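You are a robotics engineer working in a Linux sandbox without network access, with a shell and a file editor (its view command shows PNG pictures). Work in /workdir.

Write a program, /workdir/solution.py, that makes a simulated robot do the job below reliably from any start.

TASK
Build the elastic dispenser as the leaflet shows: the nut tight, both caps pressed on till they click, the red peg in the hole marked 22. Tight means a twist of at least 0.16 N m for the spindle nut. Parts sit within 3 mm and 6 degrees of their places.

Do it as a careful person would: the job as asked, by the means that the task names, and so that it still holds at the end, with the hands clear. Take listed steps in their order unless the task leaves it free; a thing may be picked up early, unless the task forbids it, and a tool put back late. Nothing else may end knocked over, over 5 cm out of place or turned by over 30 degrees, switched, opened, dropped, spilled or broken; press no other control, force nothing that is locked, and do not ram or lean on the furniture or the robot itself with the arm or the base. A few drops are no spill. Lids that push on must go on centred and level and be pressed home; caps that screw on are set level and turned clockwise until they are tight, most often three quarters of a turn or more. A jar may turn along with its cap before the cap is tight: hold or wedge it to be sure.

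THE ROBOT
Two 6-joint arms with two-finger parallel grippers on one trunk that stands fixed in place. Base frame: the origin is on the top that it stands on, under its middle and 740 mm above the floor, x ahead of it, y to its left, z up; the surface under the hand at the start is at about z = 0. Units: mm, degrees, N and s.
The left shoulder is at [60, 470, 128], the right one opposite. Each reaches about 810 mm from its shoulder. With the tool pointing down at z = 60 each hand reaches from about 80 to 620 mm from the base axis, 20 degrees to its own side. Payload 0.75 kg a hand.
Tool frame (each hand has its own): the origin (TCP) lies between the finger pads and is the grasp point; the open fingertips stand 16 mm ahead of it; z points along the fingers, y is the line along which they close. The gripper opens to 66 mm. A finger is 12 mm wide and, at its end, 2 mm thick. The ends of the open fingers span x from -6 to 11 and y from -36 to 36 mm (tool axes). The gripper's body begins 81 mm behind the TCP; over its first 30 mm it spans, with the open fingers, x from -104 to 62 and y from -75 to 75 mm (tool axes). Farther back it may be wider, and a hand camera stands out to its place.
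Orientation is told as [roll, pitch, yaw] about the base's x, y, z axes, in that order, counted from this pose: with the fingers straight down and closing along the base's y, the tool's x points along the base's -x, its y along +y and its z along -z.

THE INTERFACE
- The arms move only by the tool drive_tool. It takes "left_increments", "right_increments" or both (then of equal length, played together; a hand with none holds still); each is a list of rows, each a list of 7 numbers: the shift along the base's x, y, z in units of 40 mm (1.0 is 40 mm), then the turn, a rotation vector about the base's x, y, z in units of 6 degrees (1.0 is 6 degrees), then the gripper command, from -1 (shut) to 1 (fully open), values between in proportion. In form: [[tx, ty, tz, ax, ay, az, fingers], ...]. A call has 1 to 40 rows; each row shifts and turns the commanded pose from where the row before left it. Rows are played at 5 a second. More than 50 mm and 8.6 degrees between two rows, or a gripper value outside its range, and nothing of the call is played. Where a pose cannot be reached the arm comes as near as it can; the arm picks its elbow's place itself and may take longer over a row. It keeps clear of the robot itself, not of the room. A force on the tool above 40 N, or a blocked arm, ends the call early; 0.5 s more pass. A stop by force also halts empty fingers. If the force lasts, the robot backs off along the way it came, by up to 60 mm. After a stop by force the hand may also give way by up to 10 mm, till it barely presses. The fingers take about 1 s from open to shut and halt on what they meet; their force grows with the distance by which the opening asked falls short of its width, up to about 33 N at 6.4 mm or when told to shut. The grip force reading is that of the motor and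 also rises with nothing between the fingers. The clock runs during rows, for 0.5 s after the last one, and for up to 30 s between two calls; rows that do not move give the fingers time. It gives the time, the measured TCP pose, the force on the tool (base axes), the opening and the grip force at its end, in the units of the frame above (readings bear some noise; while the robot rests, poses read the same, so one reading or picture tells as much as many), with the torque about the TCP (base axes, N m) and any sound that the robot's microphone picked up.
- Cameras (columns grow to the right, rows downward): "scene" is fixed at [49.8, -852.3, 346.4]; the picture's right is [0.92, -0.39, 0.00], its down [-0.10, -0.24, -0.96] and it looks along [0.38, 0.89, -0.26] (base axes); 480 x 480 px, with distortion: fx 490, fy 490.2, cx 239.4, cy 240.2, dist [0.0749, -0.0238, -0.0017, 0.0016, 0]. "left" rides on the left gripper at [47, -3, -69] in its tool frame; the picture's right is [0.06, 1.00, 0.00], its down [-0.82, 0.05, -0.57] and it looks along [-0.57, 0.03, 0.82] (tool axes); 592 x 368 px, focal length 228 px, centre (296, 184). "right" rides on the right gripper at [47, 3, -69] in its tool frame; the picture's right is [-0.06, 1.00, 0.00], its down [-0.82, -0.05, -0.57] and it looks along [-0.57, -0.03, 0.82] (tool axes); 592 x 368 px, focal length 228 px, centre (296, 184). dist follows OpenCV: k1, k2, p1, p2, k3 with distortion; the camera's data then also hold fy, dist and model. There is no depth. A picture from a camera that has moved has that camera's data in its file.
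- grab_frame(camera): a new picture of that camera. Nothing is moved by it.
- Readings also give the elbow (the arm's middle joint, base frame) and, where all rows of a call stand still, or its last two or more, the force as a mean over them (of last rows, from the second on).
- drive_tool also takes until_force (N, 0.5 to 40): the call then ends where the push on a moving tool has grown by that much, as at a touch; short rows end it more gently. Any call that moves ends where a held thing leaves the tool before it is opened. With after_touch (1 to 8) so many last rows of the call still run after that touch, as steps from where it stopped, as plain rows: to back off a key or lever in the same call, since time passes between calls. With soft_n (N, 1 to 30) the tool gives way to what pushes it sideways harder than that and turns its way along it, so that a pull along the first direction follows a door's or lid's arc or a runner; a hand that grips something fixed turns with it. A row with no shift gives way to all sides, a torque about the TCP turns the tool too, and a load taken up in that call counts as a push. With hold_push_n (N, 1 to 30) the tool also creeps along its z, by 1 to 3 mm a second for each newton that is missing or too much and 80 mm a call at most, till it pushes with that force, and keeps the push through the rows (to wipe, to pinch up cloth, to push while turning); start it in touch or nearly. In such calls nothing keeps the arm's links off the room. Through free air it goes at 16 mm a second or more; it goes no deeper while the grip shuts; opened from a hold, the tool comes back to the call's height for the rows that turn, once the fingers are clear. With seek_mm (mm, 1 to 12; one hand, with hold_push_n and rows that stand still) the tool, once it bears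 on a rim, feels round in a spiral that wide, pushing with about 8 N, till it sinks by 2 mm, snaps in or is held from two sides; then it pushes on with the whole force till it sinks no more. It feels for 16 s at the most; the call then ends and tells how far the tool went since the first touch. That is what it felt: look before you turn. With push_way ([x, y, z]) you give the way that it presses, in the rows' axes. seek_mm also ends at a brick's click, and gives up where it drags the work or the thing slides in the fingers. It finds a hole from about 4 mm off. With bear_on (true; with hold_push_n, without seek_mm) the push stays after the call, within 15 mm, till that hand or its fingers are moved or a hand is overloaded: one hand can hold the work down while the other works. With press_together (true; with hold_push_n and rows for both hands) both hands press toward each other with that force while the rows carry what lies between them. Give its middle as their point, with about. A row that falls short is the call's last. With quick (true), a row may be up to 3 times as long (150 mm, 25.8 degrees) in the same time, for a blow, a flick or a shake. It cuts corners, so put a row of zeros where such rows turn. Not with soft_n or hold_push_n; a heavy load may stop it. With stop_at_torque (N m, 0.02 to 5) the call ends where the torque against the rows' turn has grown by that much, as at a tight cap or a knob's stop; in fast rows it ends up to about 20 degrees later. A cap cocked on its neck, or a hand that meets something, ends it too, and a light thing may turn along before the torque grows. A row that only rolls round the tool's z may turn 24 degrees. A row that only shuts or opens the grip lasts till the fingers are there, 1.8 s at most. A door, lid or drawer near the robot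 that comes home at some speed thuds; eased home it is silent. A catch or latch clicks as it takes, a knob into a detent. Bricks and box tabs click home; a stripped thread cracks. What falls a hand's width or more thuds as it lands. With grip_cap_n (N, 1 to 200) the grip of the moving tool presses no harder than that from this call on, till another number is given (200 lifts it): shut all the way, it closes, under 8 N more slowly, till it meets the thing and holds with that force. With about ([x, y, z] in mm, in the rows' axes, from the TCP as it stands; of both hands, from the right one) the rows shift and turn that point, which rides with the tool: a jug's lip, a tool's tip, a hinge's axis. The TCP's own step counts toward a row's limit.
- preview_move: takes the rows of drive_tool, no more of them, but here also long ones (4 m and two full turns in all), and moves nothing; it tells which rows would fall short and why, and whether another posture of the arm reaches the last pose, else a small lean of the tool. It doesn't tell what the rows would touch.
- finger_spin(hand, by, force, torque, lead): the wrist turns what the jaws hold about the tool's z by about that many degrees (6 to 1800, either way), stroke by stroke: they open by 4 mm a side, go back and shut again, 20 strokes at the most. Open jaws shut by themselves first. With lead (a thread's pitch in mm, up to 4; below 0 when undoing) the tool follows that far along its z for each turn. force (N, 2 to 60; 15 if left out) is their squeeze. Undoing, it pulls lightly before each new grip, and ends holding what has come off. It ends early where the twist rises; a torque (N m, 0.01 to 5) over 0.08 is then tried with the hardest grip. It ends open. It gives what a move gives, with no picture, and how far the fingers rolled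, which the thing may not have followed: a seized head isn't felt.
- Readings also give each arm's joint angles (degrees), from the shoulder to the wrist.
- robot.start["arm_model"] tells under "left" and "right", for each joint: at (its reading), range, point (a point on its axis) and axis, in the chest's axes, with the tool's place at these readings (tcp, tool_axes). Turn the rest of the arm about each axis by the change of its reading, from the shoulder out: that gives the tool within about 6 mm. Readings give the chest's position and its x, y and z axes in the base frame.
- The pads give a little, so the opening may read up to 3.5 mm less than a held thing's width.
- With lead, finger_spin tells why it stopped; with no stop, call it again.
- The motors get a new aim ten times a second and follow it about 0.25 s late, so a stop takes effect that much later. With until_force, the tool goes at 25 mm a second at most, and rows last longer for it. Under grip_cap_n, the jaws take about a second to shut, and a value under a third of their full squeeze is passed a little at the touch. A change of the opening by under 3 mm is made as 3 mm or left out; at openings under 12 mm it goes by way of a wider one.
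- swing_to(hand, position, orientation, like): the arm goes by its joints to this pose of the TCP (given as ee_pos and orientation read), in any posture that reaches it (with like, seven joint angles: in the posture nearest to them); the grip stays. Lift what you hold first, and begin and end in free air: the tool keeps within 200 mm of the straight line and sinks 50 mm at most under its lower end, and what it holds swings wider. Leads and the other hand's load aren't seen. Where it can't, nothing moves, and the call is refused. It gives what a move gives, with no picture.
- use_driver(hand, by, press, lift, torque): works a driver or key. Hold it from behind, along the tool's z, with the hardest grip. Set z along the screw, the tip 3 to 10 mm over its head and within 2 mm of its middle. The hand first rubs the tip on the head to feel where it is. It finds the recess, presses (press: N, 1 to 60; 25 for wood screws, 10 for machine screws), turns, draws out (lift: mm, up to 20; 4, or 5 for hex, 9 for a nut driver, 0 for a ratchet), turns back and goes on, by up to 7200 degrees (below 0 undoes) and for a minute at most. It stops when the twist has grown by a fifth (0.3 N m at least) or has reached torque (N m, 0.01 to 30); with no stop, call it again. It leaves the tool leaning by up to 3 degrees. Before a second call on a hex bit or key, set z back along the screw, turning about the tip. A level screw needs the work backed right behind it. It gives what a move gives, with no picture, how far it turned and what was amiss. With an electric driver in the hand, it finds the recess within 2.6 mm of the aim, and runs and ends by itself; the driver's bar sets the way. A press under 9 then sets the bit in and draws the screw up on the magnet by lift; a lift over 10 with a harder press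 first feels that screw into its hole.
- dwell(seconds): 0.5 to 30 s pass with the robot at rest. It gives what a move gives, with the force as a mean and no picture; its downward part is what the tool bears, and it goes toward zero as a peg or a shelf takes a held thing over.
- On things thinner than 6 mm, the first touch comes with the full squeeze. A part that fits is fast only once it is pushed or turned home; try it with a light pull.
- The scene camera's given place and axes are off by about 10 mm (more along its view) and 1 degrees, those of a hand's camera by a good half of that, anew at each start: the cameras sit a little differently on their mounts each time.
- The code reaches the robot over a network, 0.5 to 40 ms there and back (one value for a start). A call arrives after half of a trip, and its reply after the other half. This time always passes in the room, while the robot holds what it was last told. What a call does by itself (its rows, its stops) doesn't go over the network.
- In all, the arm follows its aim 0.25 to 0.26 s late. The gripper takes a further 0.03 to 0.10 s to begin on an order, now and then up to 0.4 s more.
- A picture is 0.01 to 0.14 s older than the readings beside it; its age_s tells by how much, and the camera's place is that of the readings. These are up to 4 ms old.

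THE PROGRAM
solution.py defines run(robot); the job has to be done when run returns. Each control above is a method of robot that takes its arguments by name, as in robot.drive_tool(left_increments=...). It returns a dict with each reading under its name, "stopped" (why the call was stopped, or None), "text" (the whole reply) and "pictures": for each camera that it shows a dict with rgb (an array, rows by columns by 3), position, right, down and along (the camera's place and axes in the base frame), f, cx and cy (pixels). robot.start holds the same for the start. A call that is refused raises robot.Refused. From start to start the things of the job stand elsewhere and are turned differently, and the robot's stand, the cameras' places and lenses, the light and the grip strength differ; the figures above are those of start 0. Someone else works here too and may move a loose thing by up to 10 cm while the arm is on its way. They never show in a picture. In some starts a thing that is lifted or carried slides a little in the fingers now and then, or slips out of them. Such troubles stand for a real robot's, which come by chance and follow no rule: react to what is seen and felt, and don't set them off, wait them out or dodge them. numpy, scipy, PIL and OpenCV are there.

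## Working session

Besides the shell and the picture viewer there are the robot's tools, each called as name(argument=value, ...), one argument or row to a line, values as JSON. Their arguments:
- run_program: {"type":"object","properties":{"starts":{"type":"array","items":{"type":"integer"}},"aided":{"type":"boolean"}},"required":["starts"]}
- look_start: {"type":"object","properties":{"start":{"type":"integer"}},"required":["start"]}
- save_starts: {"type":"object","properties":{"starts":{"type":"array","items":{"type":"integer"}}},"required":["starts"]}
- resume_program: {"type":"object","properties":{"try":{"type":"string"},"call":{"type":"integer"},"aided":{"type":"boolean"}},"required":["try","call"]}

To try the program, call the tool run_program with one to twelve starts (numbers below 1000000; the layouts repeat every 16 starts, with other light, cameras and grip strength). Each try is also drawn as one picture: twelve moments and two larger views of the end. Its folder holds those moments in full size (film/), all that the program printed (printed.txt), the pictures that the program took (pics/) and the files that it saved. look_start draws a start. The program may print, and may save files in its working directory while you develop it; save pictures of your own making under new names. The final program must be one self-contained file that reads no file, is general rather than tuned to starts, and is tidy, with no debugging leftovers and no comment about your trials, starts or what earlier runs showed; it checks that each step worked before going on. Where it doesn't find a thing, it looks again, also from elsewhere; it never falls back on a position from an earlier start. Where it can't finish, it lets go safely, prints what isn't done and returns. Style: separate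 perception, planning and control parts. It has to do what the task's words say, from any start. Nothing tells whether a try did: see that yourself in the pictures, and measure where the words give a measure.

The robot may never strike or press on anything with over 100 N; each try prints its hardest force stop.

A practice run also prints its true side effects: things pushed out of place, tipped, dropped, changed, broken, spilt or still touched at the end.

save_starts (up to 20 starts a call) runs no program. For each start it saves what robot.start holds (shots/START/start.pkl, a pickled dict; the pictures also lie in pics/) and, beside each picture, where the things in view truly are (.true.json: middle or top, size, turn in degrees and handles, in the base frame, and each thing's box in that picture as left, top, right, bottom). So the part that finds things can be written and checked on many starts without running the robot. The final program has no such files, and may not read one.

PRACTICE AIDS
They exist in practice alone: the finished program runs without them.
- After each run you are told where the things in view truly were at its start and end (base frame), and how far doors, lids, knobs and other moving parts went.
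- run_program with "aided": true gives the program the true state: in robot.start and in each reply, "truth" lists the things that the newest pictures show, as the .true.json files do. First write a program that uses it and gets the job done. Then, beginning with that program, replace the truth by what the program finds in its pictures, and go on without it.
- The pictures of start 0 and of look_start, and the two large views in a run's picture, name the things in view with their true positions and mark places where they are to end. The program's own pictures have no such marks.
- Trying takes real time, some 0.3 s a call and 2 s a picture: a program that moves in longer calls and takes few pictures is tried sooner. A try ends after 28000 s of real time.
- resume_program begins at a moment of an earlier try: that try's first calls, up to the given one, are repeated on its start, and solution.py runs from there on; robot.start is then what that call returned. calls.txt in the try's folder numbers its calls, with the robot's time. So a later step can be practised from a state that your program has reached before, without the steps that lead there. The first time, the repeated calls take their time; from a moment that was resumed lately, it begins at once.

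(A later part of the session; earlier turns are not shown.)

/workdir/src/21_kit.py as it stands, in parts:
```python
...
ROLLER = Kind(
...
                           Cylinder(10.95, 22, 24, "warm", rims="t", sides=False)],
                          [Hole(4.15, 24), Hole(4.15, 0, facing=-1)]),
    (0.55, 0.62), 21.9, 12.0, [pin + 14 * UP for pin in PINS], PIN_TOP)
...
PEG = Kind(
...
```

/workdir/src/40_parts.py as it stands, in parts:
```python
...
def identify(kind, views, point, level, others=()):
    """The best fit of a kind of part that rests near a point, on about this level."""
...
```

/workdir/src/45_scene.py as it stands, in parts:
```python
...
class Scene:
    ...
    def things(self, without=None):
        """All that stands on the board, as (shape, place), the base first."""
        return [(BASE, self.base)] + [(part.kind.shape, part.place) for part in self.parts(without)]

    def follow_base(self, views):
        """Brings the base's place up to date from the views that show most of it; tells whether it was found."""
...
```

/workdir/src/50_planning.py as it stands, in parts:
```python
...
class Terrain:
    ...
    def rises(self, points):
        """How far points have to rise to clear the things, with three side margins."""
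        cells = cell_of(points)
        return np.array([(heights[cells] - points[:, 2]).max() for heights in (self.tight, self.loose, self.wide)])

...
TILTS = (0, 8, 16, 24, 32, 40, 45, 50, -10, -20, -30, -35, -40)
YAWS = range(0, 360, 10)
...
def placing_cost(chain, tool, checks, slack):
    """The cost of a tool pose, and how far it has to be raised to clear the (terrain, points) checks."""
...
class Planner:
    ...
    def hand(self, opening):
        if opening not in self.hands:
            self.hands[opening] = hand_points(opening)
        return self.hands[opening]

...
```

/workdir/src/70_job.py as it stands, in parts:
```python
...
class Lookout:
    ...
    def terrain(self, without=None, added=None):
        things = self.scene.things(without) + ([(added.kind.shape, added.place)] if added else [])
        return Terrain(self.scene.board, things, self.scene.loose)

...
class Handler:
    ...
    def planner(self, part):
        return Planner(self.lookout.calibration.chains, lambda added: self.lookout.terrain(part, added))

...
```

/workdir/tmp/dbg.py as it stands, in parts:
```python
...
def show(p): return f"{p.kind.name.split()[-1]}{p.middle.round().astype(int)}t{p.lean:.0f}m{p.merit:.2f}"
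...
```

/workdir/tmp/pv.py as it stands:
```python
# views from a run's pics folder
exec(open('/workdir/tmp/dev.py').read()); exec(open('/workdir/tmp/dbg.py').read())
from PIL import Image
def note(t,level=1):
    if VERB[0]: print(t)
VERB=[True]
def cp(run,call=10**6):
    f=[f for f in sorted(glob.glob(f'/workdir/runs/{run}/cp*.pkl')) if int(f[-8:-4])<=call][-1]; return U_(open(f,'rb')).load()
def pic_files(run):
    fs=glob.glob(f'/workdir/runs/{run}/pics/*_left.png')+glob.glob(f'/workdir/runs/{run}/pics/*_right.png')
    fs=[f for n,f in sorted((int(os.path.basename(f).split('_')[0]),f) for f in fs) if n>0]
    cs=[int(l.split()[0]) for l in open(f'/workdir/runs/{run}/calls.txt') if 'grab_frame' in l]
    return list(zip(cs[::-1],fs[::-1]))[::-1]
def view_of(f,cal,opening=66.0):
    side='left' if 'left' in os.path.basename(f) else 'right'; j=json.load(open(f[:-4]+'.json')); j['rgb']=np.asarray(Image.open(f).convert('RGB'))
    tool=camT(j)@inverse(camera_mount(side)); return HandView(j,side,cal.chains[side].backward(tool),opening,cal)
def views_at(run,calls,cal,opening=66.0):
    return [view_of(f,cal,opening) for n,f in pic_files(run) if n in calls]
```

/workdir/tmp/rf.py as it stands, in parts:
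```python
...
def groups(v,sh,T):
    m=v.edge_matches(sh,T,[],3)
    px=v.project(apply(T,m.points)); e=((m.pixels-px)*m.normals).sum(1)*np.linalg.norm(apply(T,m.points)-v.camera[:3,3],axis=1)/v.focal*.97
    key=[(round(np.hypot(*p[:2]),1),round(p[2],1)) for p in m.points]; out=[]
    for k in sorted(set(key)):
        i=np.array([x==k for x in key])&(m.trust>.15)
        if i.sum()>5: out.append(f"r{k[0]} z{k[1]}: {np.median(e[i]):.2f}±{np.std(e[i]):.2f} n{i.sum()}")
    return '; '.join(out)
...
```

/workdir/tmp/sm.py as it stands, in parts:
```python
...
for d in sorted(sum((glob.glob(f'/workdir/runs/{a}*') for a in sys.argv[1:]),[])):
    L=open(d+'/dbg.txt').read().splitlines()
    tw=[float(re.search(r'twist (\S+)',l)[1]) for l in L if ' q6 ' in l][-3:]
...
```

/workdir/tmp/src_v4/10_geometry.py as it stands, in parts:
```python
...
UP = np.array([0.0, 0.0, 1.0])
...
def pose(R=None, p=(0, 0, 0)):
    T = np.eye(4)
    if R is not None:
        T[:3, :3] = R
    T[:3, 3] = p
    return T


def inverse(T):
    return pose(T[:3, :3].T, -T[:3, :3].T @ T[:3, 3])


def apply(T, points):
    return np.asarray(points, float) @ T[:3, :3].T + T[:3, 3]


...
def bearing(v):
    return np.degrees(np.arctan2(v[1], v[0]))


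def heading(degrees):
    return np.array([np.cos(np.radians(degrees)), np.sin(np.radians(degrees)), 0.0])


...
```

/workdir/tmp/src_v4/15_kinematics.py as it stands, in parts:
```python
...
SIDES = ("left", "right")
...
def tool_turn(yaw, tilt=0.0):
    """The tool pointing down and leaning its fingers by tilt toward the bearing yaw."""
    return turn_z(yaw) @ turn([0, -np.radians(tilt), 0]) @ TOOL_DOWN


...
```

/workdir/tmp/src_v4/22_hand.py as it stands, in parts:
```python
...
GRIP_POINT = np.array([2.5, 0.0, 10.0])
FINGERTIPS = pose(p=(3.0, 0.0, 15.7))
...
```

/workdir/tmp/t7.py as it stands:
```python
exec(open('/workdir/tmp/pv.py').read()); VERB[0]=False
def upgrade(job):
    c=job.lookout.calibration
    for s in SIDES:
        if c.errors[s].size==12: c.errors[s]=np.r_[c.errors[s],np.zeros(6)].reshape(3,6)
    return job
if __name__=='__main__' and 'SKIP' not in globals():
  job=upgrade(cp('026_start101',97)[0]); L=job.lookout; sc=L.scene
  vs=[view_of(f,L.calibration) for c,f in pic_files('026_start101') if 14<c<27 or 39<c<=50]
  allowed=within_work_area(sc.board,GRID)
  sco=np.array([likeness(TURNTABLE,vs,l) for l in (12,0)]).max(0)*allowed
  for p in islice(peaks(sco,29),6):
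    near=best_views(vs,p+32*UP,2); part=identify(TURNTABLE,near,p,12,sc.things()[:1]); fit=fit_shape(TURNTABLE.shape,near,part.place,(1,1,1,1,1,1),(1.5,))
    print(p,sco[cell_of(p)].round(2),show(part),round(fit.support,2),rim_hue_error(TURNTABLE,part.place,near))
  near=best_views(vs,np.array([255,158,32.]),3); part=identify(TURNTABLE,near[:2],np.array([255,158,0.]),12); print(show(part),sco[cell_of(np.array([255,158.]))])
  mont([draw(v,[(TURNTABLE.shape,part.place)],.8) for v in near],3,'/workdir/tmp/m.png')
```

View /workdir/tmp/m.png

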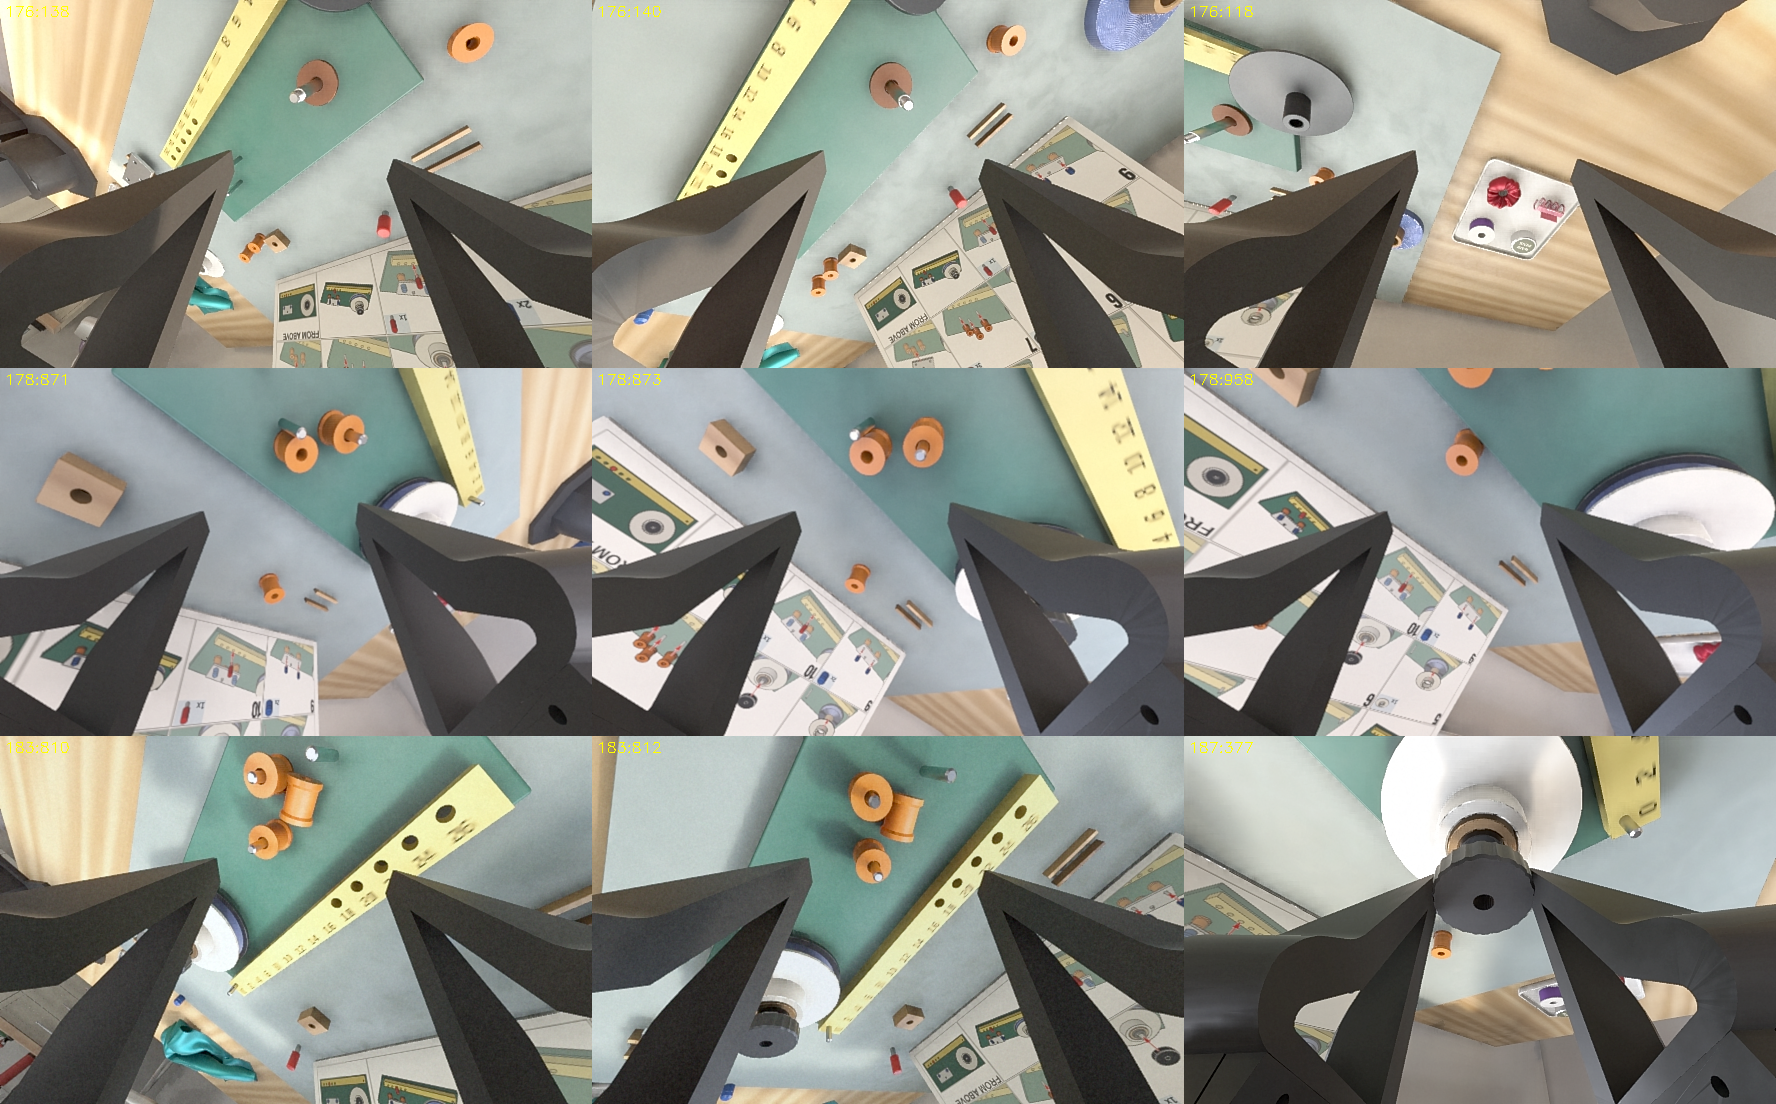

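```bash
cd /workdir && grep -H -B2 "!drive_tool stopped" runs/02[2-9]*/dbg.txt | grep -v "^--" | sed 's/runs\///; s/\/dbg.txt//' | cut -c1-95; ls -d runs/02[2-8]* | wc -l;  grep -h "in fingers" runs/02[78]*/dbg.txt | python -c "
import sys,re,numpy as np
for l in sys.stdin:
    m=re.search(r'turn\[(.*?)\] shift\[(.*?)\]',l); t,s=[np.array(x.split(),float) for x in m.groups()]
    if np.abs(t).max()>6 or np.abs(s).max()>3.5: print(l.strip())"
```

```text
023_start0-934   push [0.8 0.6 0. ] lean 0.5 F[ -7. -10.  32.] clicks 0
023_start0-935   push [0.9 0.7 0. ] lean 0.5 F[ -9. -10.  34.] clicks 0
023_start0:936    !drive_tool stopped in row 1 (right hand): the force on the tool passed its l
023_start0-1057   push [ 0.3  1.  -1.3] lean 0.7 F[-11. -12.  34.] clicks 0
023_start0-1058   push [ 0.3  1.1 -1.3] lean 0.6 F[-11. -13.  33.] clicks 0
023_start0:1059    !drive_tool stopped in row 1 (right hand): the force on the tool passed its 
023_start22-473   q6 -133.8 cmd -134.1 twist 0.30 w33.1
023_start22-474   q6 -134.6 cmd -135.1 twist 0.25 w32.8
023_start22:475    !drive_tool stopped in row 1 (left hand): the held thing left the tool; the 
023_start22-945   push [ 0.6  0.1 -2. ] lean 0.1 F[ -8. -10.  29.] clicks 0
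023_start22-946   push [ 0.7  0.1 -2. ] lean 0.1 F[ -7. -10.  33.] clicks 0
023_start22:947    !drive_tool stopped in row 1 (right hand): the force on the tool passed its 
026_start101-856 at grasp [-0.1  0.3  0.6]
026_start101-857 width 43.3 force 32.7
026_start101:859    !drive_tool stopped in row 6 (right hand): the held thing left the tool; th
026_start102-154 at grasp [ 1.  -0.5  0.7]
026_start102-155 width 30.8 force 32.6
026_start102:156    !drive_tool stopped in row 4 (left hand): the held thing left the tool; the
026_start130-61 at grasp [-0.6  0.9 -1. ]
026_start130-62 width 32.5 force 32.8
026_start130:64    !drive_tool stopped in row 4 (left hand): the held thing left the tool; the 
027_start129-713 at grasp [-0.5 -0.3 -2.5]
027_start129-714 width 13.6 force 33.3
027_start129:716    !drive_tool stopped in row 28 (right hand): the held thing left the tool; t
028_start173-732 at grasp [ 0.1  0.1 -0.1]
028_start173-733 width 13.6 force 33.4
028_start173:735    !drive_tool stopped in row 6 (right hand): the held thing left the tool; th
028_start174-249 at grasp [ 0.4  0.2 -0.4]
028_start174-250 width 46.9 force 22.7
028_start174:251    !drive_tool stopped in row 6 (left hand): the held thing left the tool; the
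028_start175-147 at grasp [ 0.4 -0.1  0.4]
028_start175-148 width 33.0 force 20.2
028_start175:150    !drive_tool stopped in row 6 (left hand): the held thing left the tool; the
029_start187-192 at grasp [-0.7  0.2 -1.1]
029_start187-193 width 31.9 force 30.6
029_start187:195    !drive_tool stopped in row 6 (left hand): the held thing left the tool; the
28
152   in fingers s0.86 n184 turn[0.3 0.7 0.1] shift[-0.2  0.   4.3]
766   in fingers s0.95 n40 turn[-0.1  8.2 -0.2] shift[-0.4  0.   2.7]
69   in fingers s0.89 n95 turn[-0.1 -7.  -0.1] shift[-0.4  0.   1.2]
247   in fingers s0.81 n95 turn[ 0.1 -7.6  0. ] shift[-0.8 -0.1 -2.3]
511   in fingers s0.81 n61 turn[-0.2 -7.1  0.4] shift[-7.6 -0.2  6.7]
514   in fingers s0.82 n64 turn[-0.4  7.2  0.1] shift[ 7.4  0.1 -6.5]
517   in fingers s0.83 n62 turn[-0.1 -7.2  0.2] shift[-7.5 -0.1  6.6]
694   in fingers s1.00 n183 turn[0.1 0.4 0.1] shift[-0.1 -0.2  5.2]
520   in fingers s0.87 n33 turn[-0.1 -5.6  0.2] shift[-6.4 -0.1  5.2]
65   in fingers s0.85 n100 turn[  0.1 -11.5   0. ] shift[-2.2  0.   1.1]
753   in fingers s0.89 n41 turn[0.2 9.3 0.2] shift[-0.2  0.1 -1.1]
778   in fingers s0.91 n48 turn[-0.2 12.3 -0.3] shift[0.5 0.1 5.9]
683   in fingers s0.82 n36 turn[-0.1  1.2 -0. ] shift[-1.   0.2  3.6]
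66   in fingers s0.87 n90 turn[  0.1 -15.    0. ] shift[-3. -0.  3.]
94   in fingers s0.97 n66 turn[-0.2 10.9 -0.1] shift[ 1.6  0.1 -3.5]
101   in fingers s0.94 n110 turn[ 0.1 11.6  0. ] shift[ 1.1 -0.  -2.2]
```

```bash
cd /workdir && export OMP_NUM_THREADS=1 OPENBLAS_NUM_THREADS=1 && cat > tmp/t15.py <<'EOF'
SKIP=1
exec(open('/workdir/tmp/t7.py').read())
def case(run,c,calls,kind,pt,level):
    job=upgrade(cp(run,c)[0]); L=job.lookout; sc=L.scene
    vs=[view_of(f,L.calibration,66) for n,f in pic_files(run) if n in calls]
    sc.follow_base(vs)
    sc.loose=[p for p in sc.loose if p.kind is not kind]
    part=identify(kind,vs,np.array(pt,float),level,sc.things()); sc.loose.append(part); print(run,show(part),'in base',apply(inverse(sc.base),part.middle))
    return job,part
CASES=[case('026_start105',743,(831,833),PEG,(352,-54,0),26),case('029_start178',720,(871,873),ROLLER,(388,-65,0),26),case('029_start183',775,(810,812),ROLLER,(324,94,0),26)]
def tight(job,part,gapw,slack):
    pl=job.handler.planner(part); kind=part.kind; axis=part.place[:3,2]; standing=abs(axis[2])>.7; along=bearing(axis); out=[]
    ways=[(kind.width,kind.grip,y) for y in YAWS] if standing else [(kind.width,h,along+y) for y in (0,180) for h in (kind.grip,kind.grip-6,kind.grip+6)]+[(kind.shape.height,kind.shape.height/2,along+y) for y in (90,-90)]
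    wp=pl.terrain(part)
    for side,tilt,(w,h,yaw) in product(SIDES,TILTS,ways):
        R=tool_turn(yaw,tilt); tool=pose(R,apply(part.place,h*UP)-R@GRIP_POINT)
        c,r=placing_cost(pl.chains[side],tool,[(wp,pl.hand(w+gapw)),(pl.bare,pl.hand(w))],slack)
        if c<np.inf: out.append((round(c,1),side[0],tilt,w,h,round(yaw),round(r,1)))
    return sorted(out)[:2]
def shove(job,part,depth):
    pl=job.handler.planner(part); wp=pl.terrain(part); corners=apply(part.place,part.kind.shape.corners); top,floor=corners[:,2].max(),corners[:,2].min(); out=[]
    for way in range(0,360,20):
        d=heading(way)
        if any(pl.bare.rises(corners+s*d)[0]>3+(s<12)*100 for s in (12,18,25)): continue
        for side,yaw,tilt in product(SIDES,range(0,360,30),(0,15,30)):
            R=tool_turn(yaw,tilt)
            for back in (9,11,13,15,18,22):
                tool=pose(R,np.r_[(part.middle-back*d)[:2],top-depth]-R@FINGERTIPS[:3,3])
                c=placing_cost(pl.chains[side],tool,[(wp,pl.hand(0)),(pl.bare,pl.hand(0)+R.T@(12*d)),(pl.bare,pl.hand(0)+R.T@(25*d))],0)[0]
                if c<np.inf: out.append((round(c,1),side[0],way,yaw,tilt,back)); break
    return sorted(out)[:2]
if __name__=='__main__':
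  for job,part in CASES:
    print(show(part))
    for g,s in ((16,5),(16,12),(9,5),(9,12)): print('  pick',g,s,tight(job,part,g,s))
    for d in (3,5): print('  shove',d,shove(job,part,d))
EOF
time python tmp/t15.py
```

```text
026_start105 peg[352 -54  33]t88m0.75 in base [105.37 -10.06  21.46]
029_start178 roller[388 -65  37]t1m1.06 in base [61.99 42.25 25.24]
029_start183 roller[323  94  36]t93m0.66 in base [76.72 11.26 24.23]
peg[352 -54  33]t88m0.75
  pick 16 5 []
  pick 16 12 []
  pick 9 5 []
  pick 9 12 []
  shove 3 [(np.float64(4.7), 'r', 120, 30, 30, 22)]
  shove 5 [(np.float64(4.8), 'r', 120, 30, 30, 22)]
roller[388 -65  37]t1m1.06
  pick 16 5 [(np.float64(2.4), 'r', -10, 21.9, 12.0, 270, 0.0), (np.float64(2.5), 'r', 16, 21.9, 12.0, 90, 0.0)]
  pick 16 12 [(np.float64(2.4), 'r', -10, 21.9, 12.0, 270, 0.0), (np.float64(2.5), 'r', 16, 21.9, 12.0, 90, 0.0)]
  pick 9 5 [(np.float64(2.4), 'r', -10, 21.9, 12.0, 270, 0.0), (np.float64(2.5), 'r', 16, 21.9, 12.0, 90, 0.0)]
  pick 9 12 [(np.float64(2.4), 'r', -10, 21.9, 12.0, 270, 0.0), (np.float64(2.5), 'r', 16, 21.9, 12.0, 90, 0.0)]
  shove 3 [(np.float64(3.1), 'r', 120, 180, 15, 22), (np.float64(4.0), 'l', 320, 270, 30, 18)]
  shove 5 [(np.float64(3.1), 'r', 120, 180, 15, 22), (np.float64(4.3), 'r', 120, 150, 30, 22)]
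roller[323  94  36]t93m0.66
  pick 16 5 []
  pick 16 12 []
  pick 9 5 []
  pick 9 12 []
  shove 3 []
  shove 5 []
real	0m38.075s
user	0m35.861s
sys	0m2.141s
```

```bash
cd /workdir && python build.py --final && wc -l solution.py src/*.py && cat build.py && cat tmp/dbg.py tmp/r0.py
```

```text
  2009 solution.py
    15 src/00_head.py
    91 src/10_geometry.py
    56 src/15_kinematics.py
   143 src/20_shapes.py
    71 src/21_kit.py
    55 src/22_hand.py
   166 src/30_vision.py
   168 src/32_calibration.py
   190 src/40_parts.py
    85 src/45_scene.py
   315 src/50_planning.py
   177 src/60_arm.py
   497 src/70_job.py
  4038 total
import glob,sys,re
final='--final' in sys.argv
parts=[open(f).read().rstrip('\n') for f in sorted(glob.glob('/workdir/src/*.py'))]
text='\n\n\n'.join(parts)+'\n'
if final: text=''.join(l for l in text.splitlines(True) if not l.rstrip().endswith('#D'))
for extra in sys.argv[1:]:
    if not extra.startswith('--'): text+='\n\n'+open(extra).read()
compile(text,'solution.py','exec')
open('/workdir/solution.py','w').write(text)
import pickle,os,time,copyreg,traceback
np.set_printoptions(precision=2,suppress=True,linewidth=200)
DBG=dict(calls=0,level=1,log=None,kept=0,robot=None,t0=time.process_time(),stop=None)
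class Spy:
    def __init__(s,r): s._r=r; s.start=r.start; s.Refused=r.Refused; s.truth={}; s.last=None
    def __getattr__(s,n):
        f=getattr(s._r,n)
        def g(**k):
            DBG['calls']+=1; r=f(**k); s.last=r
            if r.get('truth'): s.truth=r['truth']
            t=r.get('text','')
            snd=[l for l in t.splitlines() if any(w in l.lower() for w in('sound','heard','click','thud','crack'))]
            if r.get('stopped') or snd: note(f"   !{n} {str(r.get('stopped'))[:110]} {snd}",1)
            return r
        return g
def note(t,level=1):
    if DBG['log'] is None: DBG['log']=open('dbg.txt','w')
    DBG['log'].write(f"{DBG['calls']} {t}\n"); DBG['log'].flush()
    if level<=0: print(t)
def show(p): return f"{p.kind.name.split()[-1]}{p.middle.round().astype(int)}t{p.lean:.0f}m{p.merit:.2f}"
def keep(view,items,tag):
    DBG['kept']+=1
    pickle.dump((dict((k,view.picture[k]) for k in('rgb','f','cx','cy')),view.side,view.joints,view.opening,[(SHAPES.index(s),T) for s,T in items]),open(f"k{DBG['calls']:04d}_{tag}{DBG['kept']}.pkl",'wb'))
SHAPES=[k.shape for k in LEAFLET_ORDER]+[BASE,BOARD]
class P_(pickle.Pickler):
    def persistent_id(s,o):
        if isinstance(o,Spy): return 'robot'
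        if isinstance(o,Kind): return 'k%d'%[k.name for k in LEAFLET_ORDER].index(o.name)
        if isinstance(o,type) and o.__name__ in globals() and globals()[o.__name__] is o and o.__module__==Job.__module__: return 'c'+o.__name__
class U_(pickle.Unpickler):
    def persistent_load(s,i): return DBG['robot'] if i=='robot' else LEAFLET_ORDER[int(i[1:])] if i[0]=='k' else globals()[i[1:]]
def checkpoint(job,tag,**extra):
    job=DBG['job']; rd=job.lookout.arms['left'].readings
    note(f"== {tag}  clock {rd.get('clock')} cpu {time.process_time()-DBG['t0']:.0f}",1)
    for k in ('pictures','truth','text'): rd.pop(k,None)
    P_(open(f"cp{DBG['calls']:04d}.pkl",'wb')).dump((job,extra,DBG['calls']))
    if DBG['stop'] and tag.startswith(DBG['stop']): raise SystemExit
def restore(robot,path):
    DBG['robot']=Spy(robot); job,extra,calls=U_(open(path,'rb')).load(); DBG['calls']=calls; DBG['job']=job
    return job,extra
def run(robot):
    DBG['robot']=robot=Spy(robot); DBG['job']=job=Job(robot)
    try:
        left=job.assemble(); job.withdraw(); note(f"END left {len(left)}",0); checkpoint(job,'end')
    except SystemExit: pass
    except Exception: note(traceback.format_exc(),0)
```

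```bash
cd /workdir && cat src/00_head.py src/10_geometry.py src/15_kinematics.py src/20_shapes.py src/21_kit.py src/22_hand.py
```

```text
"""Builds the elastic dispenser in the order of its leaflet."""

from collections import namedtuple
from itertools import islice, product

import cv2
import numpy as np
from scipy.ndimage import distance_transform_edt, gaussian_filter1d
from scipy.optimize import least_squares
from scipy.spatial.transform import Rotation


class Trouble(Exception):
    """A step did not go as it should."""

# ----------------------------------------------------------------------------
# Geometry helpers (4 x 4 poses, mm and radians unless a name says degrees)
# ----------------------------------------------------------------------------

UP = np.array([0.0, 0.0, 1.0])
# Maps of the table share these cells; rows run along x.
CELL = 2.0
GRID = np.float32(np.stack(np.meshgrid(np.arange(20, 780, CELL), np.arange(-660, 660, CELL), 0, indexing="ij"), -1))[:, :, 0]


def cell_of(points):
    index = np.round((points[..., :2] - GRID[0, 0, :2]) / CELL).astype(int)
    return tuple(np.moveaxis(np.clip(index, 0, np.array(GRID.shape[:2]) - 1), -1, 0))


def unit(v):
    v = np.asarray(v, float)
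    return v / np.maximum(np.linalg.norm(v, axis=-1, keepdims=True), 1e-12)


def turn(rotvec):
    return cv2.Rodrigues(np.asarray(rotvec, float))[0]


def turn_of(R):
    return Rotation.from_matrix(R).as_rotvec()


def turn_z(degrees):
    return turn(UP * np.radians(degrees))


def turn_between(a, b):
    """The smallest rotation that takes direction a to direction b."""
    a, b = unit(a), unit(b)
    axis = np.cross(a, b)
    if np.linalg.norm(axis) < 1e-9:
        return np.eye(3) if a @ b > 0 else turn(np.pi * unit(np.cross(a, [0.6, 0.8, 0.1])))
    return turn(unit(axis) * np.arctan2(np.linalg.norm(axis), a @ b))


def pose(R=None, p=(0, 0, 0)):
    T = np.eye(4)
    if R is not None:
        T[:3, :3] = R
    T[:3, 3] = p
    return T


def inverse(T):
    return pose(T[:3, :3].T, -T[:3, :3].T @ T[:3, 3])


def apply(T, points):
    return np.asarray(points, float) @ T[:3, :3].T + T[:3, 3]


def shifted(T, offset):
    return pose(T[:3, :3], T[:3, 3] + offset)


def small(x):
    """The pose for a shift x[:3] and a rotation vector x[3:]."""
    return pose(turn(x[3:]), x[:3])


def offset_of(T):
    return np.r_[T[:3, 3], turn_of(T[:3, :3])]


def bearing(v):
    return np.degrees(np.arctan2(v[1], v[0]))


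def heading(degrees):
    return np.array([np.cos(np.radians(degrees)), np.sin(np.radians(degrees)), 0.0])


def wrap(degrees):
    return (degrees + 180.0) % 360.0 - 180.0


def angle_between(a, b):
    return np.degrees(np.arccos(np.clip(unit(a) @ unit(b), -1, 1)))


def gap(a, b):
    """The level distance between two points."""
    return float(np.hypot(a[0] - b[0], a[1] - b[1]))


# ----------------------------------------------------------------------------
# Kinematics of one arm (joint angles in degrees, shoulder to wrist)
# ----------------------------------------------------------------------------

SIDES = ("left", "right")
UPPER_ARM = np.array([60.0, 0.0, 300.0])
FOREARM = 300.0
WRIST_TO_TOOL = 199.7
TOOL_DOWN = np.diag([-1.0, 1.0, -1.0])
TOOL_IN_WRIST = np.array([[0.0, 0.0, 1.0], [0.0, 1.0, 0.0], [-1.0, 0.0, 0.0]])


def tool_turn(yaw, tilt=0.0):
    """The tool pointing down and leaning its fingers by tilt toward the bearing yaw."""
    return turn_z(yaw) @ turn([0, -np.radians(tilt), 0]) @ TOOL_DOWN


class Kinematics:
    def __init__(self, side):
        self.sign = 1.0 if side == "right" else -1.0
        self.shoulder = np.array([60.0, -470.0 * self.sign, 128.0])

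    def forward(self, joints):
        swing, shoulder, elbow, roll, pitch, spin = np.radians(joints)
        upper = turn([0, 0, self.sign * swing]) @ turn([0, shoulder, 0])
        fore = upper @ turn([0, elbow - np.pi / 2, 0])
        hand = fore @ turn([self.sign * roll, 0, 0]) @ turn([0, pitch, 0]) @ turn([self.sign * spin, 0, 0])
        point = self.shoulder + upper @ UPPER_ARM + FOREARM * fore[:, 0] + WRIST_TO_TOOL * hand[:, 0]
        return pose(hand @ TOOL_IN_WRIST, point)

    def wrist(self, tool):
        return tool[:3, 3] - WRIST_TO_TOOL * tool[:3, 2] - self.shoulder

    def stretch(self, tool):
        """The distance from the shoulder to the wrist."""
        return float(np.linalg.norm(self.wrist(tool)))

    def sag(self, joints):
        """How far the joints give under the arm's own weight."""
        return np.array([0.0, 0.1 + 0.0027 * np.hypot(*self.wrist(self.forward(joints))[:2]), 0.6, 0.0, -0.3, 0.0])

    def backward(self, tool):
        """The joint angles with the elbow up and the wrist bent down."""
        wrist, upper = self.wrist(tool), np.linalg.norm(UPPER_ARM)
        span = min(np.linalg.norm(wrist), upper + FOREARM - 0.5)
        crook = np.arctan2(UPPER_ARM[0], UPPER_ARM[2])
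        bend = np.arccos((span ** 2 - upper ** 2 - FOREARM ** 2) / (2 * upper * FOREARM))
        lean = np.arctan2(np.hypot(*wrist[:2]), wrist[2])
        shoulder = lean - np.arctan2(FOREARM * np.sin(bend), upper + FOREARM * np.cos(bend)) - crook
        swing, elbow = np.arctan2(wrist[1], wrist[0]), bend + crook
        fore = turn([0, 0, swing]) @ turn([0, shoulder + elbow - np.pi / 2, 0])
        M = fore.T @ tool[:3, :3] @ TOOL_IN_WRIST.T
        roll, pitch, spin = np.arctan2(M[1, 0], -M[2, 0]), np.arccos(np.clip(M[0, 0], -1, 1)), np.arctan2(M[0, 1], M[0, 2])
        return np.degrees([self.sign * swing, shoulder, elbow, self.sign * roll, pitch, self.sign * spin])


# ----------------------------------------------------------------------------
# Shapes: the kit's parts as cylinders, boxes and holes, each in its own frame
# ----------------------------------------------------------------------------

class Solid:
    """What cylinders and boxes share: a colour class and a test for rays."""

    def blocks(self, points, eye, margin):
        """Which of the sight lines from the points to the eye pass through the solid."""
        near, far = self.span(points, eye - points, margin)
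        return (np.maximum(near, 0.0) < np.minimum(far, 1.0))

    @staticmethod
    def slab(start, step, low, high):
        step = np.where(np.abs(step) < 1e-9, 1e-9, step)
        a, b = (low - start) / step, (high - start) / step
        return np.minimum(a, b), np.maximum(a, b)


def circle_edge(centre, radius):
    angles = np.linspace(0, 2 * np.pi, int(np.clip(4 * round(radius), 24, 120)), endpoint=False)
    out = np.c_[np.cos(angles), np.sin(angles), 0 * angles]
    return centre + radius * out, np.cross(UP, out), out


def line_edge(a, b, out, step):
    count = max(2, int(round(np.linalg.norm(b - a)) / step))
    share = (np.arange(count)[:, None] + 1.0) / (count + 1)
    return a + share * (b - a), np.tile(unit(b - a), (count, 1)), np.tile(out, (count, 1))


class Cylinder(Solid):
    def __init__(self, radius, low, high, colour, at=(0, 0), rims="tb", sides=True):
        self.radius, self.low, self.high, self.colour = radius, low, high, colour
        self.at, self.rims, self.sides = np.array([at[0], at[1], 0.0]), rims, sides
        rim = circle_edge(self.at, radius)[0]
        self.corners = np.r_[rim + UP * low, rim + UP * high]

    def span(self, start, step, margin):
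        near, far = self.slab(start[:, 2], step[:, 2], self.low - margin, self.high + margin)
        p, d = (start - self.at)[:, :2], step[:, :2]
        a, b = np.maximum((d * d).sum(1), 1e-9), (p * d).sum(1)
        square = b * b - a * ((p * p).sum(1) - (self.radius + margin) ** 2)
        root = np.sqrt(np.maximum(square, 0))
        return np.maximum(near, (-b - root) / a), np.minimum(far, (-b + root) / a)

    def edges(self, eye):
        for rim, height in (("t", self.high), ("b", self.low)):
            if rim in self.rims:
                yield circle_edge(self.at + UP * height, self.radius)
        distance = gap(eye, self.at)
        if self.sides and self.high - self.low > 3.5 and distance > 1.5 * self.radius:
            for side in (-1, 1):
                out = heading(bearing(eye - self.at) + side * np.degrees(np.arccos(self.radius / distance)))
                foot = self.at + self.radius * out
                yield line_edge(foot + UP * self.low, foot + UP * self.high, out, 1.5)


class Box(Solid):
    def __init__(self, low, high, colour, step=3.0, foot=True):
        self.low, self.high = np.array(low, float), np.array(high, float)
        self.colour, self.step, self.foot = colour, step, foot
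        self.corners = np.array(list(product(*zip(self.low, self.high))))

    def span(self, start, step, margin):
        near, far = self.slab(start, step, self.low - margin, self.high + margin)
        return near.max(1), far.min(1)

    def edges(self, eye):
        (x0, y0, z0), (x1, y1, z1) = self.low, self.high
        corners = np.array([[x0, y0, 0], [x1, y0, 0], [x1, y1, 0], [x0, y1, 0]])
        for k in range(4):
            a, b = corners[k], corners[(k + 1) % 4]
            out = unit(np.cross(b - a, UP))
            for height in (z1, z0)[:1 + self.foot]:
                yield line_edge(a + UP * height, b + UP * height, out, self.step)


class Hole:
    """The mouth of a bore; it faces up, or down where facing is -1. With a depth it can be seen through."""

    def __init__(self, radius, height, at=(0, 0), facing=1, dark=True, depth=0):
        self.radius, self.centre = radius, np.array([at[0], at[1], height], float)
        self.facing, self.dark, self.depth = facing, dark, depth

    def edges(self, eye):
        """The rim, and what shows of the far rim, drawn in the mouth's plane."""
        over = (eye[2] - self.centre[2]) * self.facing
        if over > 0:
            yield circle_edge(self.centre, self.radius)
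        if over > 0 and self.depth:
            share = self.depth / (over + self.depth)
            middle = self.centre + share * (eye - self.centre) * (1, 1, 0)
            points, tangents, out = circle_edge(middle, (1 - share) * self.radius)
            within = np.linalg.norm(points - self.centre, axis=1) < self.radius - 1
            yield points[within], tangents[within], out[within]


class Shape:
    """Solids and holes; of the colours named as rounded only the outlines count."""

    def __init__(self, solids, holes=(), rounded=()):
        self.solids, self.holes, self.rounded = list(solids), list(holes), rounded
        self.colours = sorted({solid.colour for solid in self.solids})
        self.corners = np.concatenate([solid.corners for solid in self.solids])
        self.height = self.corners[:, 2].max()
        self.radius = np.hypot(*self.corners[:, :2].T).max()

    def blocks(self, points, eye, margin, colour=None):
        hit = np.zeros(len(points), bool)
        for solid in self.solids:
            if colour in (None, solid.colour):
                hit |= solid.blocks(points, eye, margin)
        return hit

    def edges(self, eye):
        """Edge samples for an eye: points, tangents, outward ways, cues and which are in sight.

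        The cue says what the picture has to show there: the solid's colour ending (an
        outline), a dark hole, or any step at all (a crease).
        """
        rows = []
        for solid in self.solids:
            for points, tangents, out in solid.edges(eye):
                rows.append((points, tangents, out, np.full(len(points), solid.colour, object)))
        for hole in self.holes:
            for points, tangents, out in hole.edges(eye):
                rows.append((points, tangents, out, np.full(len(points), "dark" if hole.dark else "crease", object)))
        points, tangents, out, cues = (np.concatenate(column) for column in zip(*rows))
        sight = unit(eye - points)
        seen = ~self.blocks(points + 0.3 * sight, eye, -0.02)
        across = unit(np.cross(tangents, sight))
        across *= np.sign((across * out).sum(1) + 1e-9)[:, None]
        for colour in self.colours:
            own = np.flatnonzero(cues == colour)
            beside = points[own] + 0.7 * across[own] - 400 * sight[own]
            inside = own[self.blocks(beside, eye, 0.0, colour)]
            cues[inside] = "crease"
            if colour in self.rounded:
                seen[inside] = False
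        return points, tangents, across, cues, seen


# The base's frame lies under its middle; u runs along the rule from 0 to 26, v away from it.
PLATE_TOP = 14.0
RULE_TOP = 28.0
SPINDLE = np.array([-90.0, 19.0, 0.0])
SPINDLE_TOP = 74.0
PINS = np.array([[45.0, 13.0, 0.0], [75.0, 35.0, 0.0], [105.0, 13.0, 0.0]])
PIN_TOP = 55.0
RULE_HOLES = {mark: np.array([10.0 * mark - 135.0, -52.0, 0.0]) for mark in (18, 20, 22, 24, 26)}

BASE = Shape(
    [Box((-154.6, -74.5, 0), (154.6, 74.5, 13.2), "green", foot=False),
     Box((-145.05, -70.1, PLATE_TOP), (145.05, -43.9, RULE_TOP), "warm"),
     Cylinder(4.9, PLATE_TOP, 62, "dark", SPINDLE, rims="b"),
     Cylinder(3.7, 62, SPINDLE_TOP, "dark", SPINDLE, rims="", sides=False)]
    + [Cylinder(2.84, PLATE_TOP, PIN_TOP - 2, "dark", pin, rims="b") for pin in PINS],
    [Hole(4.12, RULE_TOP, at) for at in RULE_HOLES.values()], rounded=("green",))

# The board's frame lies on the table under its middle, with x away from the robot.
BOARD_TOP = 12.0
BOARD_HALF = np.array([290.0, 360.0])
LEAFLET_FOOT, LEAFLET_HALF_WIDTH, LEAFLET_SLOPE = 86.0, 210.0, 1.38
BOARD = Shape(
    [Box((*-BOARD_HALF, 0), (*BOARD_HALF, BOARD_TOP), "blue", step=10, foot=False),
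     Box((0, -135, BOARD_TOP), (30, -105, 27), "warm", foot=False)]
    + [Box((x - 2, 111, BOARD_TOP), (x + 2, 159, 20), "warm", foot=False) for x in (6.5, 24.5)]
    + [Box((-254, y - 3, BOARD_TOP), (-190, y + 3, 24), "warm", foot=False) for y in (-271, -239)],
    [Hole(4.3, 27, (15, -120))])

# A kind of part: its shape; its hue against the board's (logarithms of red to green and of
# green to blue); its width between the fingers and the height at which they take it;
# and, in the base's frame, its seats and the height at which its close fit begins.
Kind = namedtuple("Kind", "name shape hue width grip seats entry")

WASHER = Kind(
    "brake washer", Shape([Cylinder(18.75, 0, 6, "warm")],
                          [Hole(6.1, 6, dark=False, depth=6), Hole(6.1, 0, facing=-1, dark=False, depth=6)]),
    (0.41, 0.23), 38.0, 4.6, [SPINDLE + 14 * UP], 62.0)
TURNTABLE = Kind(
    "turntable", Shape([Cylinder(52, 0, 3, "grey", rims="t", sides=False), Cylinder(10.9, 3, 41, "grey")],
                       [Hole(5.9, 41)]),
    (0.03, -0.01), 21.8, 27.0, [SPINDLE + 20 * UP], 62.0)
ROLL = Kind(
    "elastic roll", Shape([Cylinder(47, 0, 13, "blue"), Cylinder(16.8, 13, 34, "warm")], [Hole(12.4, 34)]),
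    (-0.07, -0.31), 33.6, 24.0, [SPINDLE + 23 * UP], 61.0)
COVER = Kind(
    "reel cover", Shape([Cylinder(52, 0, 3, "white", rims="t", sides=False), Cylinder(23.9, 3, 20, "white")],
                        [Hole(18.3, 20)]),
    (0.06, 0.01), 47.8, 13.0, [SPINDLE + 36 * UP], 57.0)
NUT = Kind(
    "spindle nut", Shape([Cylinder(20.6, 6, 16, "dark"), Cylinder(10, 0, 6, "dark", rims="", sides=False)],
                         [Hole(4.2, 16)]),
    (0.04, -0.05), 41.2, 10.5, [SPINDLE + 61.5 * UP], SPINDLE_TOP)
ROLLER = Kind(
    "guide roller", Shape([Cylinder(10.95, 0, 2, "warm", rims="b", sides=False), Cylinder(8.9, 2, 22, "warm", rims=""),
                           Cylinder(10.95, 22, 24, "warm", rims="t", sides=False)],
                          [Hole(4.15, 24), Hole(4.15, 0, facing=-1)]),
    (0.55, 0.62), 21.9, 12.0, [pin + 14 * UP for pin in PINS], PIN_TOP)
BRIDGE_MIDDLE = np.array([75.0, 24.0, 0.0])
BRIDGE = Kind(
    "bridge plate", Shape([Box((-42.8, -22, 0), (42.8, 22, 5), "metal", step=2, foot=False)],
                          [Hole(3.6, 5, pin - BRIDGE_MIDDLE, dark=False) for pin in PINS]),
    (0.06, 0.0), 44.0, 4.6, [BRIDGE_MIDDLE + 38 * UP], PIN_TOP)
CAP = Kind(
    "pin cap", Shape([Cylinder(7.45, 0, 14.3, "blue"), Cylinder(5, 14.3, 17, "blue", rims="t", sides=False)],
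                     [Hole(3.4, 0, facing=-1)]),
    (-0.32, -0.52), 14.9, 9.0, [pin + 44 * UP for pin in PINS[::2]], PIN_TOP)
PEG = Kind(
    "red peg", Shape([Cylinder(7, 13, 35, "red"), Cylinder(6, 35, 36, "red", rims="t", sides=False),
                      Cylinder(3.9, 1.3, 13, "metal", rims="b"), Cylinder(2.8, 0, 1.3, "metal", rims="", sides=False)]),
    (0.82, 0.05), 14.0, 25.0, [RULE_HOLES[22] + 15 * UP], RULE_TOP)
LEAFLET_ORDER = (WASHER, TURNTABLE, ROLL, COVER, NUT, ROLLER, BRIDGE, CAP, PEG)
# The hand, in the tool's frame; a finger's y counts outward from its pad.
FULL_OPEN = 66.0
GRIP_POINT = np.array([2.5, 0.0, 10.0])
FINGERTIPS = pose(p=(3.0, 0.0, 15.7))
FINGER_EDGES = (((7.13, -0.07, 15.64), (-1.43, -0.12, 15.59), (0, -1, 1), 8),
                ((-1.43, -0.12, 15.59), (-18.08, 4.5, -30), (-1, -1, 0), 40),
                ((8.41, 1.86, 15.64), (15.54, 17.33, -20), (1, 1, 0), 30))
FINGER_HULLS = (np.array([(7.2, -0.1, 15.7), (-1.5, -0.1, 15.7), (8.5, 1.9, 15.7), (-1.5, 1.9, 15.7),
                          (15.6, 17.4, -20), (-18.1, 4.5, -30), (17.5, 6.5, -36), (18, 24, -36),
                          (-28, 7, -58), (-28, 30, -58)]),
                np.array([(19, 6.5, -36), (19, 90, -36), (20, 6.5, -59), (22, 90, -59), (-28, 7, -58)]))


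def both_fingers(points, opening):
    return [(np.asarray(points, float) + [0, opening / 2, 0]) * [1, side, 1] for side in (1, -1)]


def hand_points(opening):
    """Points on the outside of fingers, camera and gripper; those far from the tips have room added."""
    sections = np.array([(15.7, -1.5, 8.5, 0, 2), (-20, -15.5, 16.6, 3, 18.5), (-36, -22, 20, 4, 26),
                         (-58, -31, 23, 5, 38), (-76, -33, 25, 0, 46)])
    finger = []
    for z in np.r_[15.7:0:-2, 0:-76:-5]:
        x0, x1, y0, y1 = (np.interp(-z, -sections[:, 0], column) for column in sections.T[1:])
        finger += list(product(np.linspace(x0, x1, 5), np.linspace(y0, y1, 3), [z]))
    camera = product(np.linspace(30, 67, 6), np.linspace(-26, 26, 7), (-54, -76))
    body = product(np.linspace(-108, 66, 18), np.linspace(-79, 79, 16), (-77,))
    back = product((-108, -60, 0, 66), np.linspace(-79, 79, 7), (-115, -170))
    return np.concatenate(both_fingers(finger, opening) + [list(camera), list(body), list(back)])


def camera_mount(side):
    """Where a hand's camera is meant to sit."""
    sign = 1.0 if side == "left" else -1.0
    along = unit([-0.574, 0.0345 * sign, 0.818])
    down = unit(np.cross(along, [0.06 * sign, 0.998, 0.0]))
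    return pose(np.c_[np.cross(down, along), down, along], [47.0, -3.0 * sign, -68.5])


class FingerOutline:
    """The edges of the fingers that their own camera sees, as a shape to be fitted."""

    def __init__(self, opening):
        rows = []
        for start, end, out, count in FINGER_EDGES:
            for (a, b), side in zip(both_fingers([start, end], opening), (1, -1)):
                points = a + np.linspace(0.1, 0.9, count)[:, None] * (b - a)
                rows.append((points, np.tile(unit(b - a), (count, 1)), np.tile(unit(out) * [1, side, 1], (count, 1))))
        self.rows = [np.concatenate(column) for column in zip(*rows)]

    def edges(self, eye):
        count = len(self.rows[0])
        return (*self.rows, np.full(count, "dark", object), np.ones(count, bool))
```

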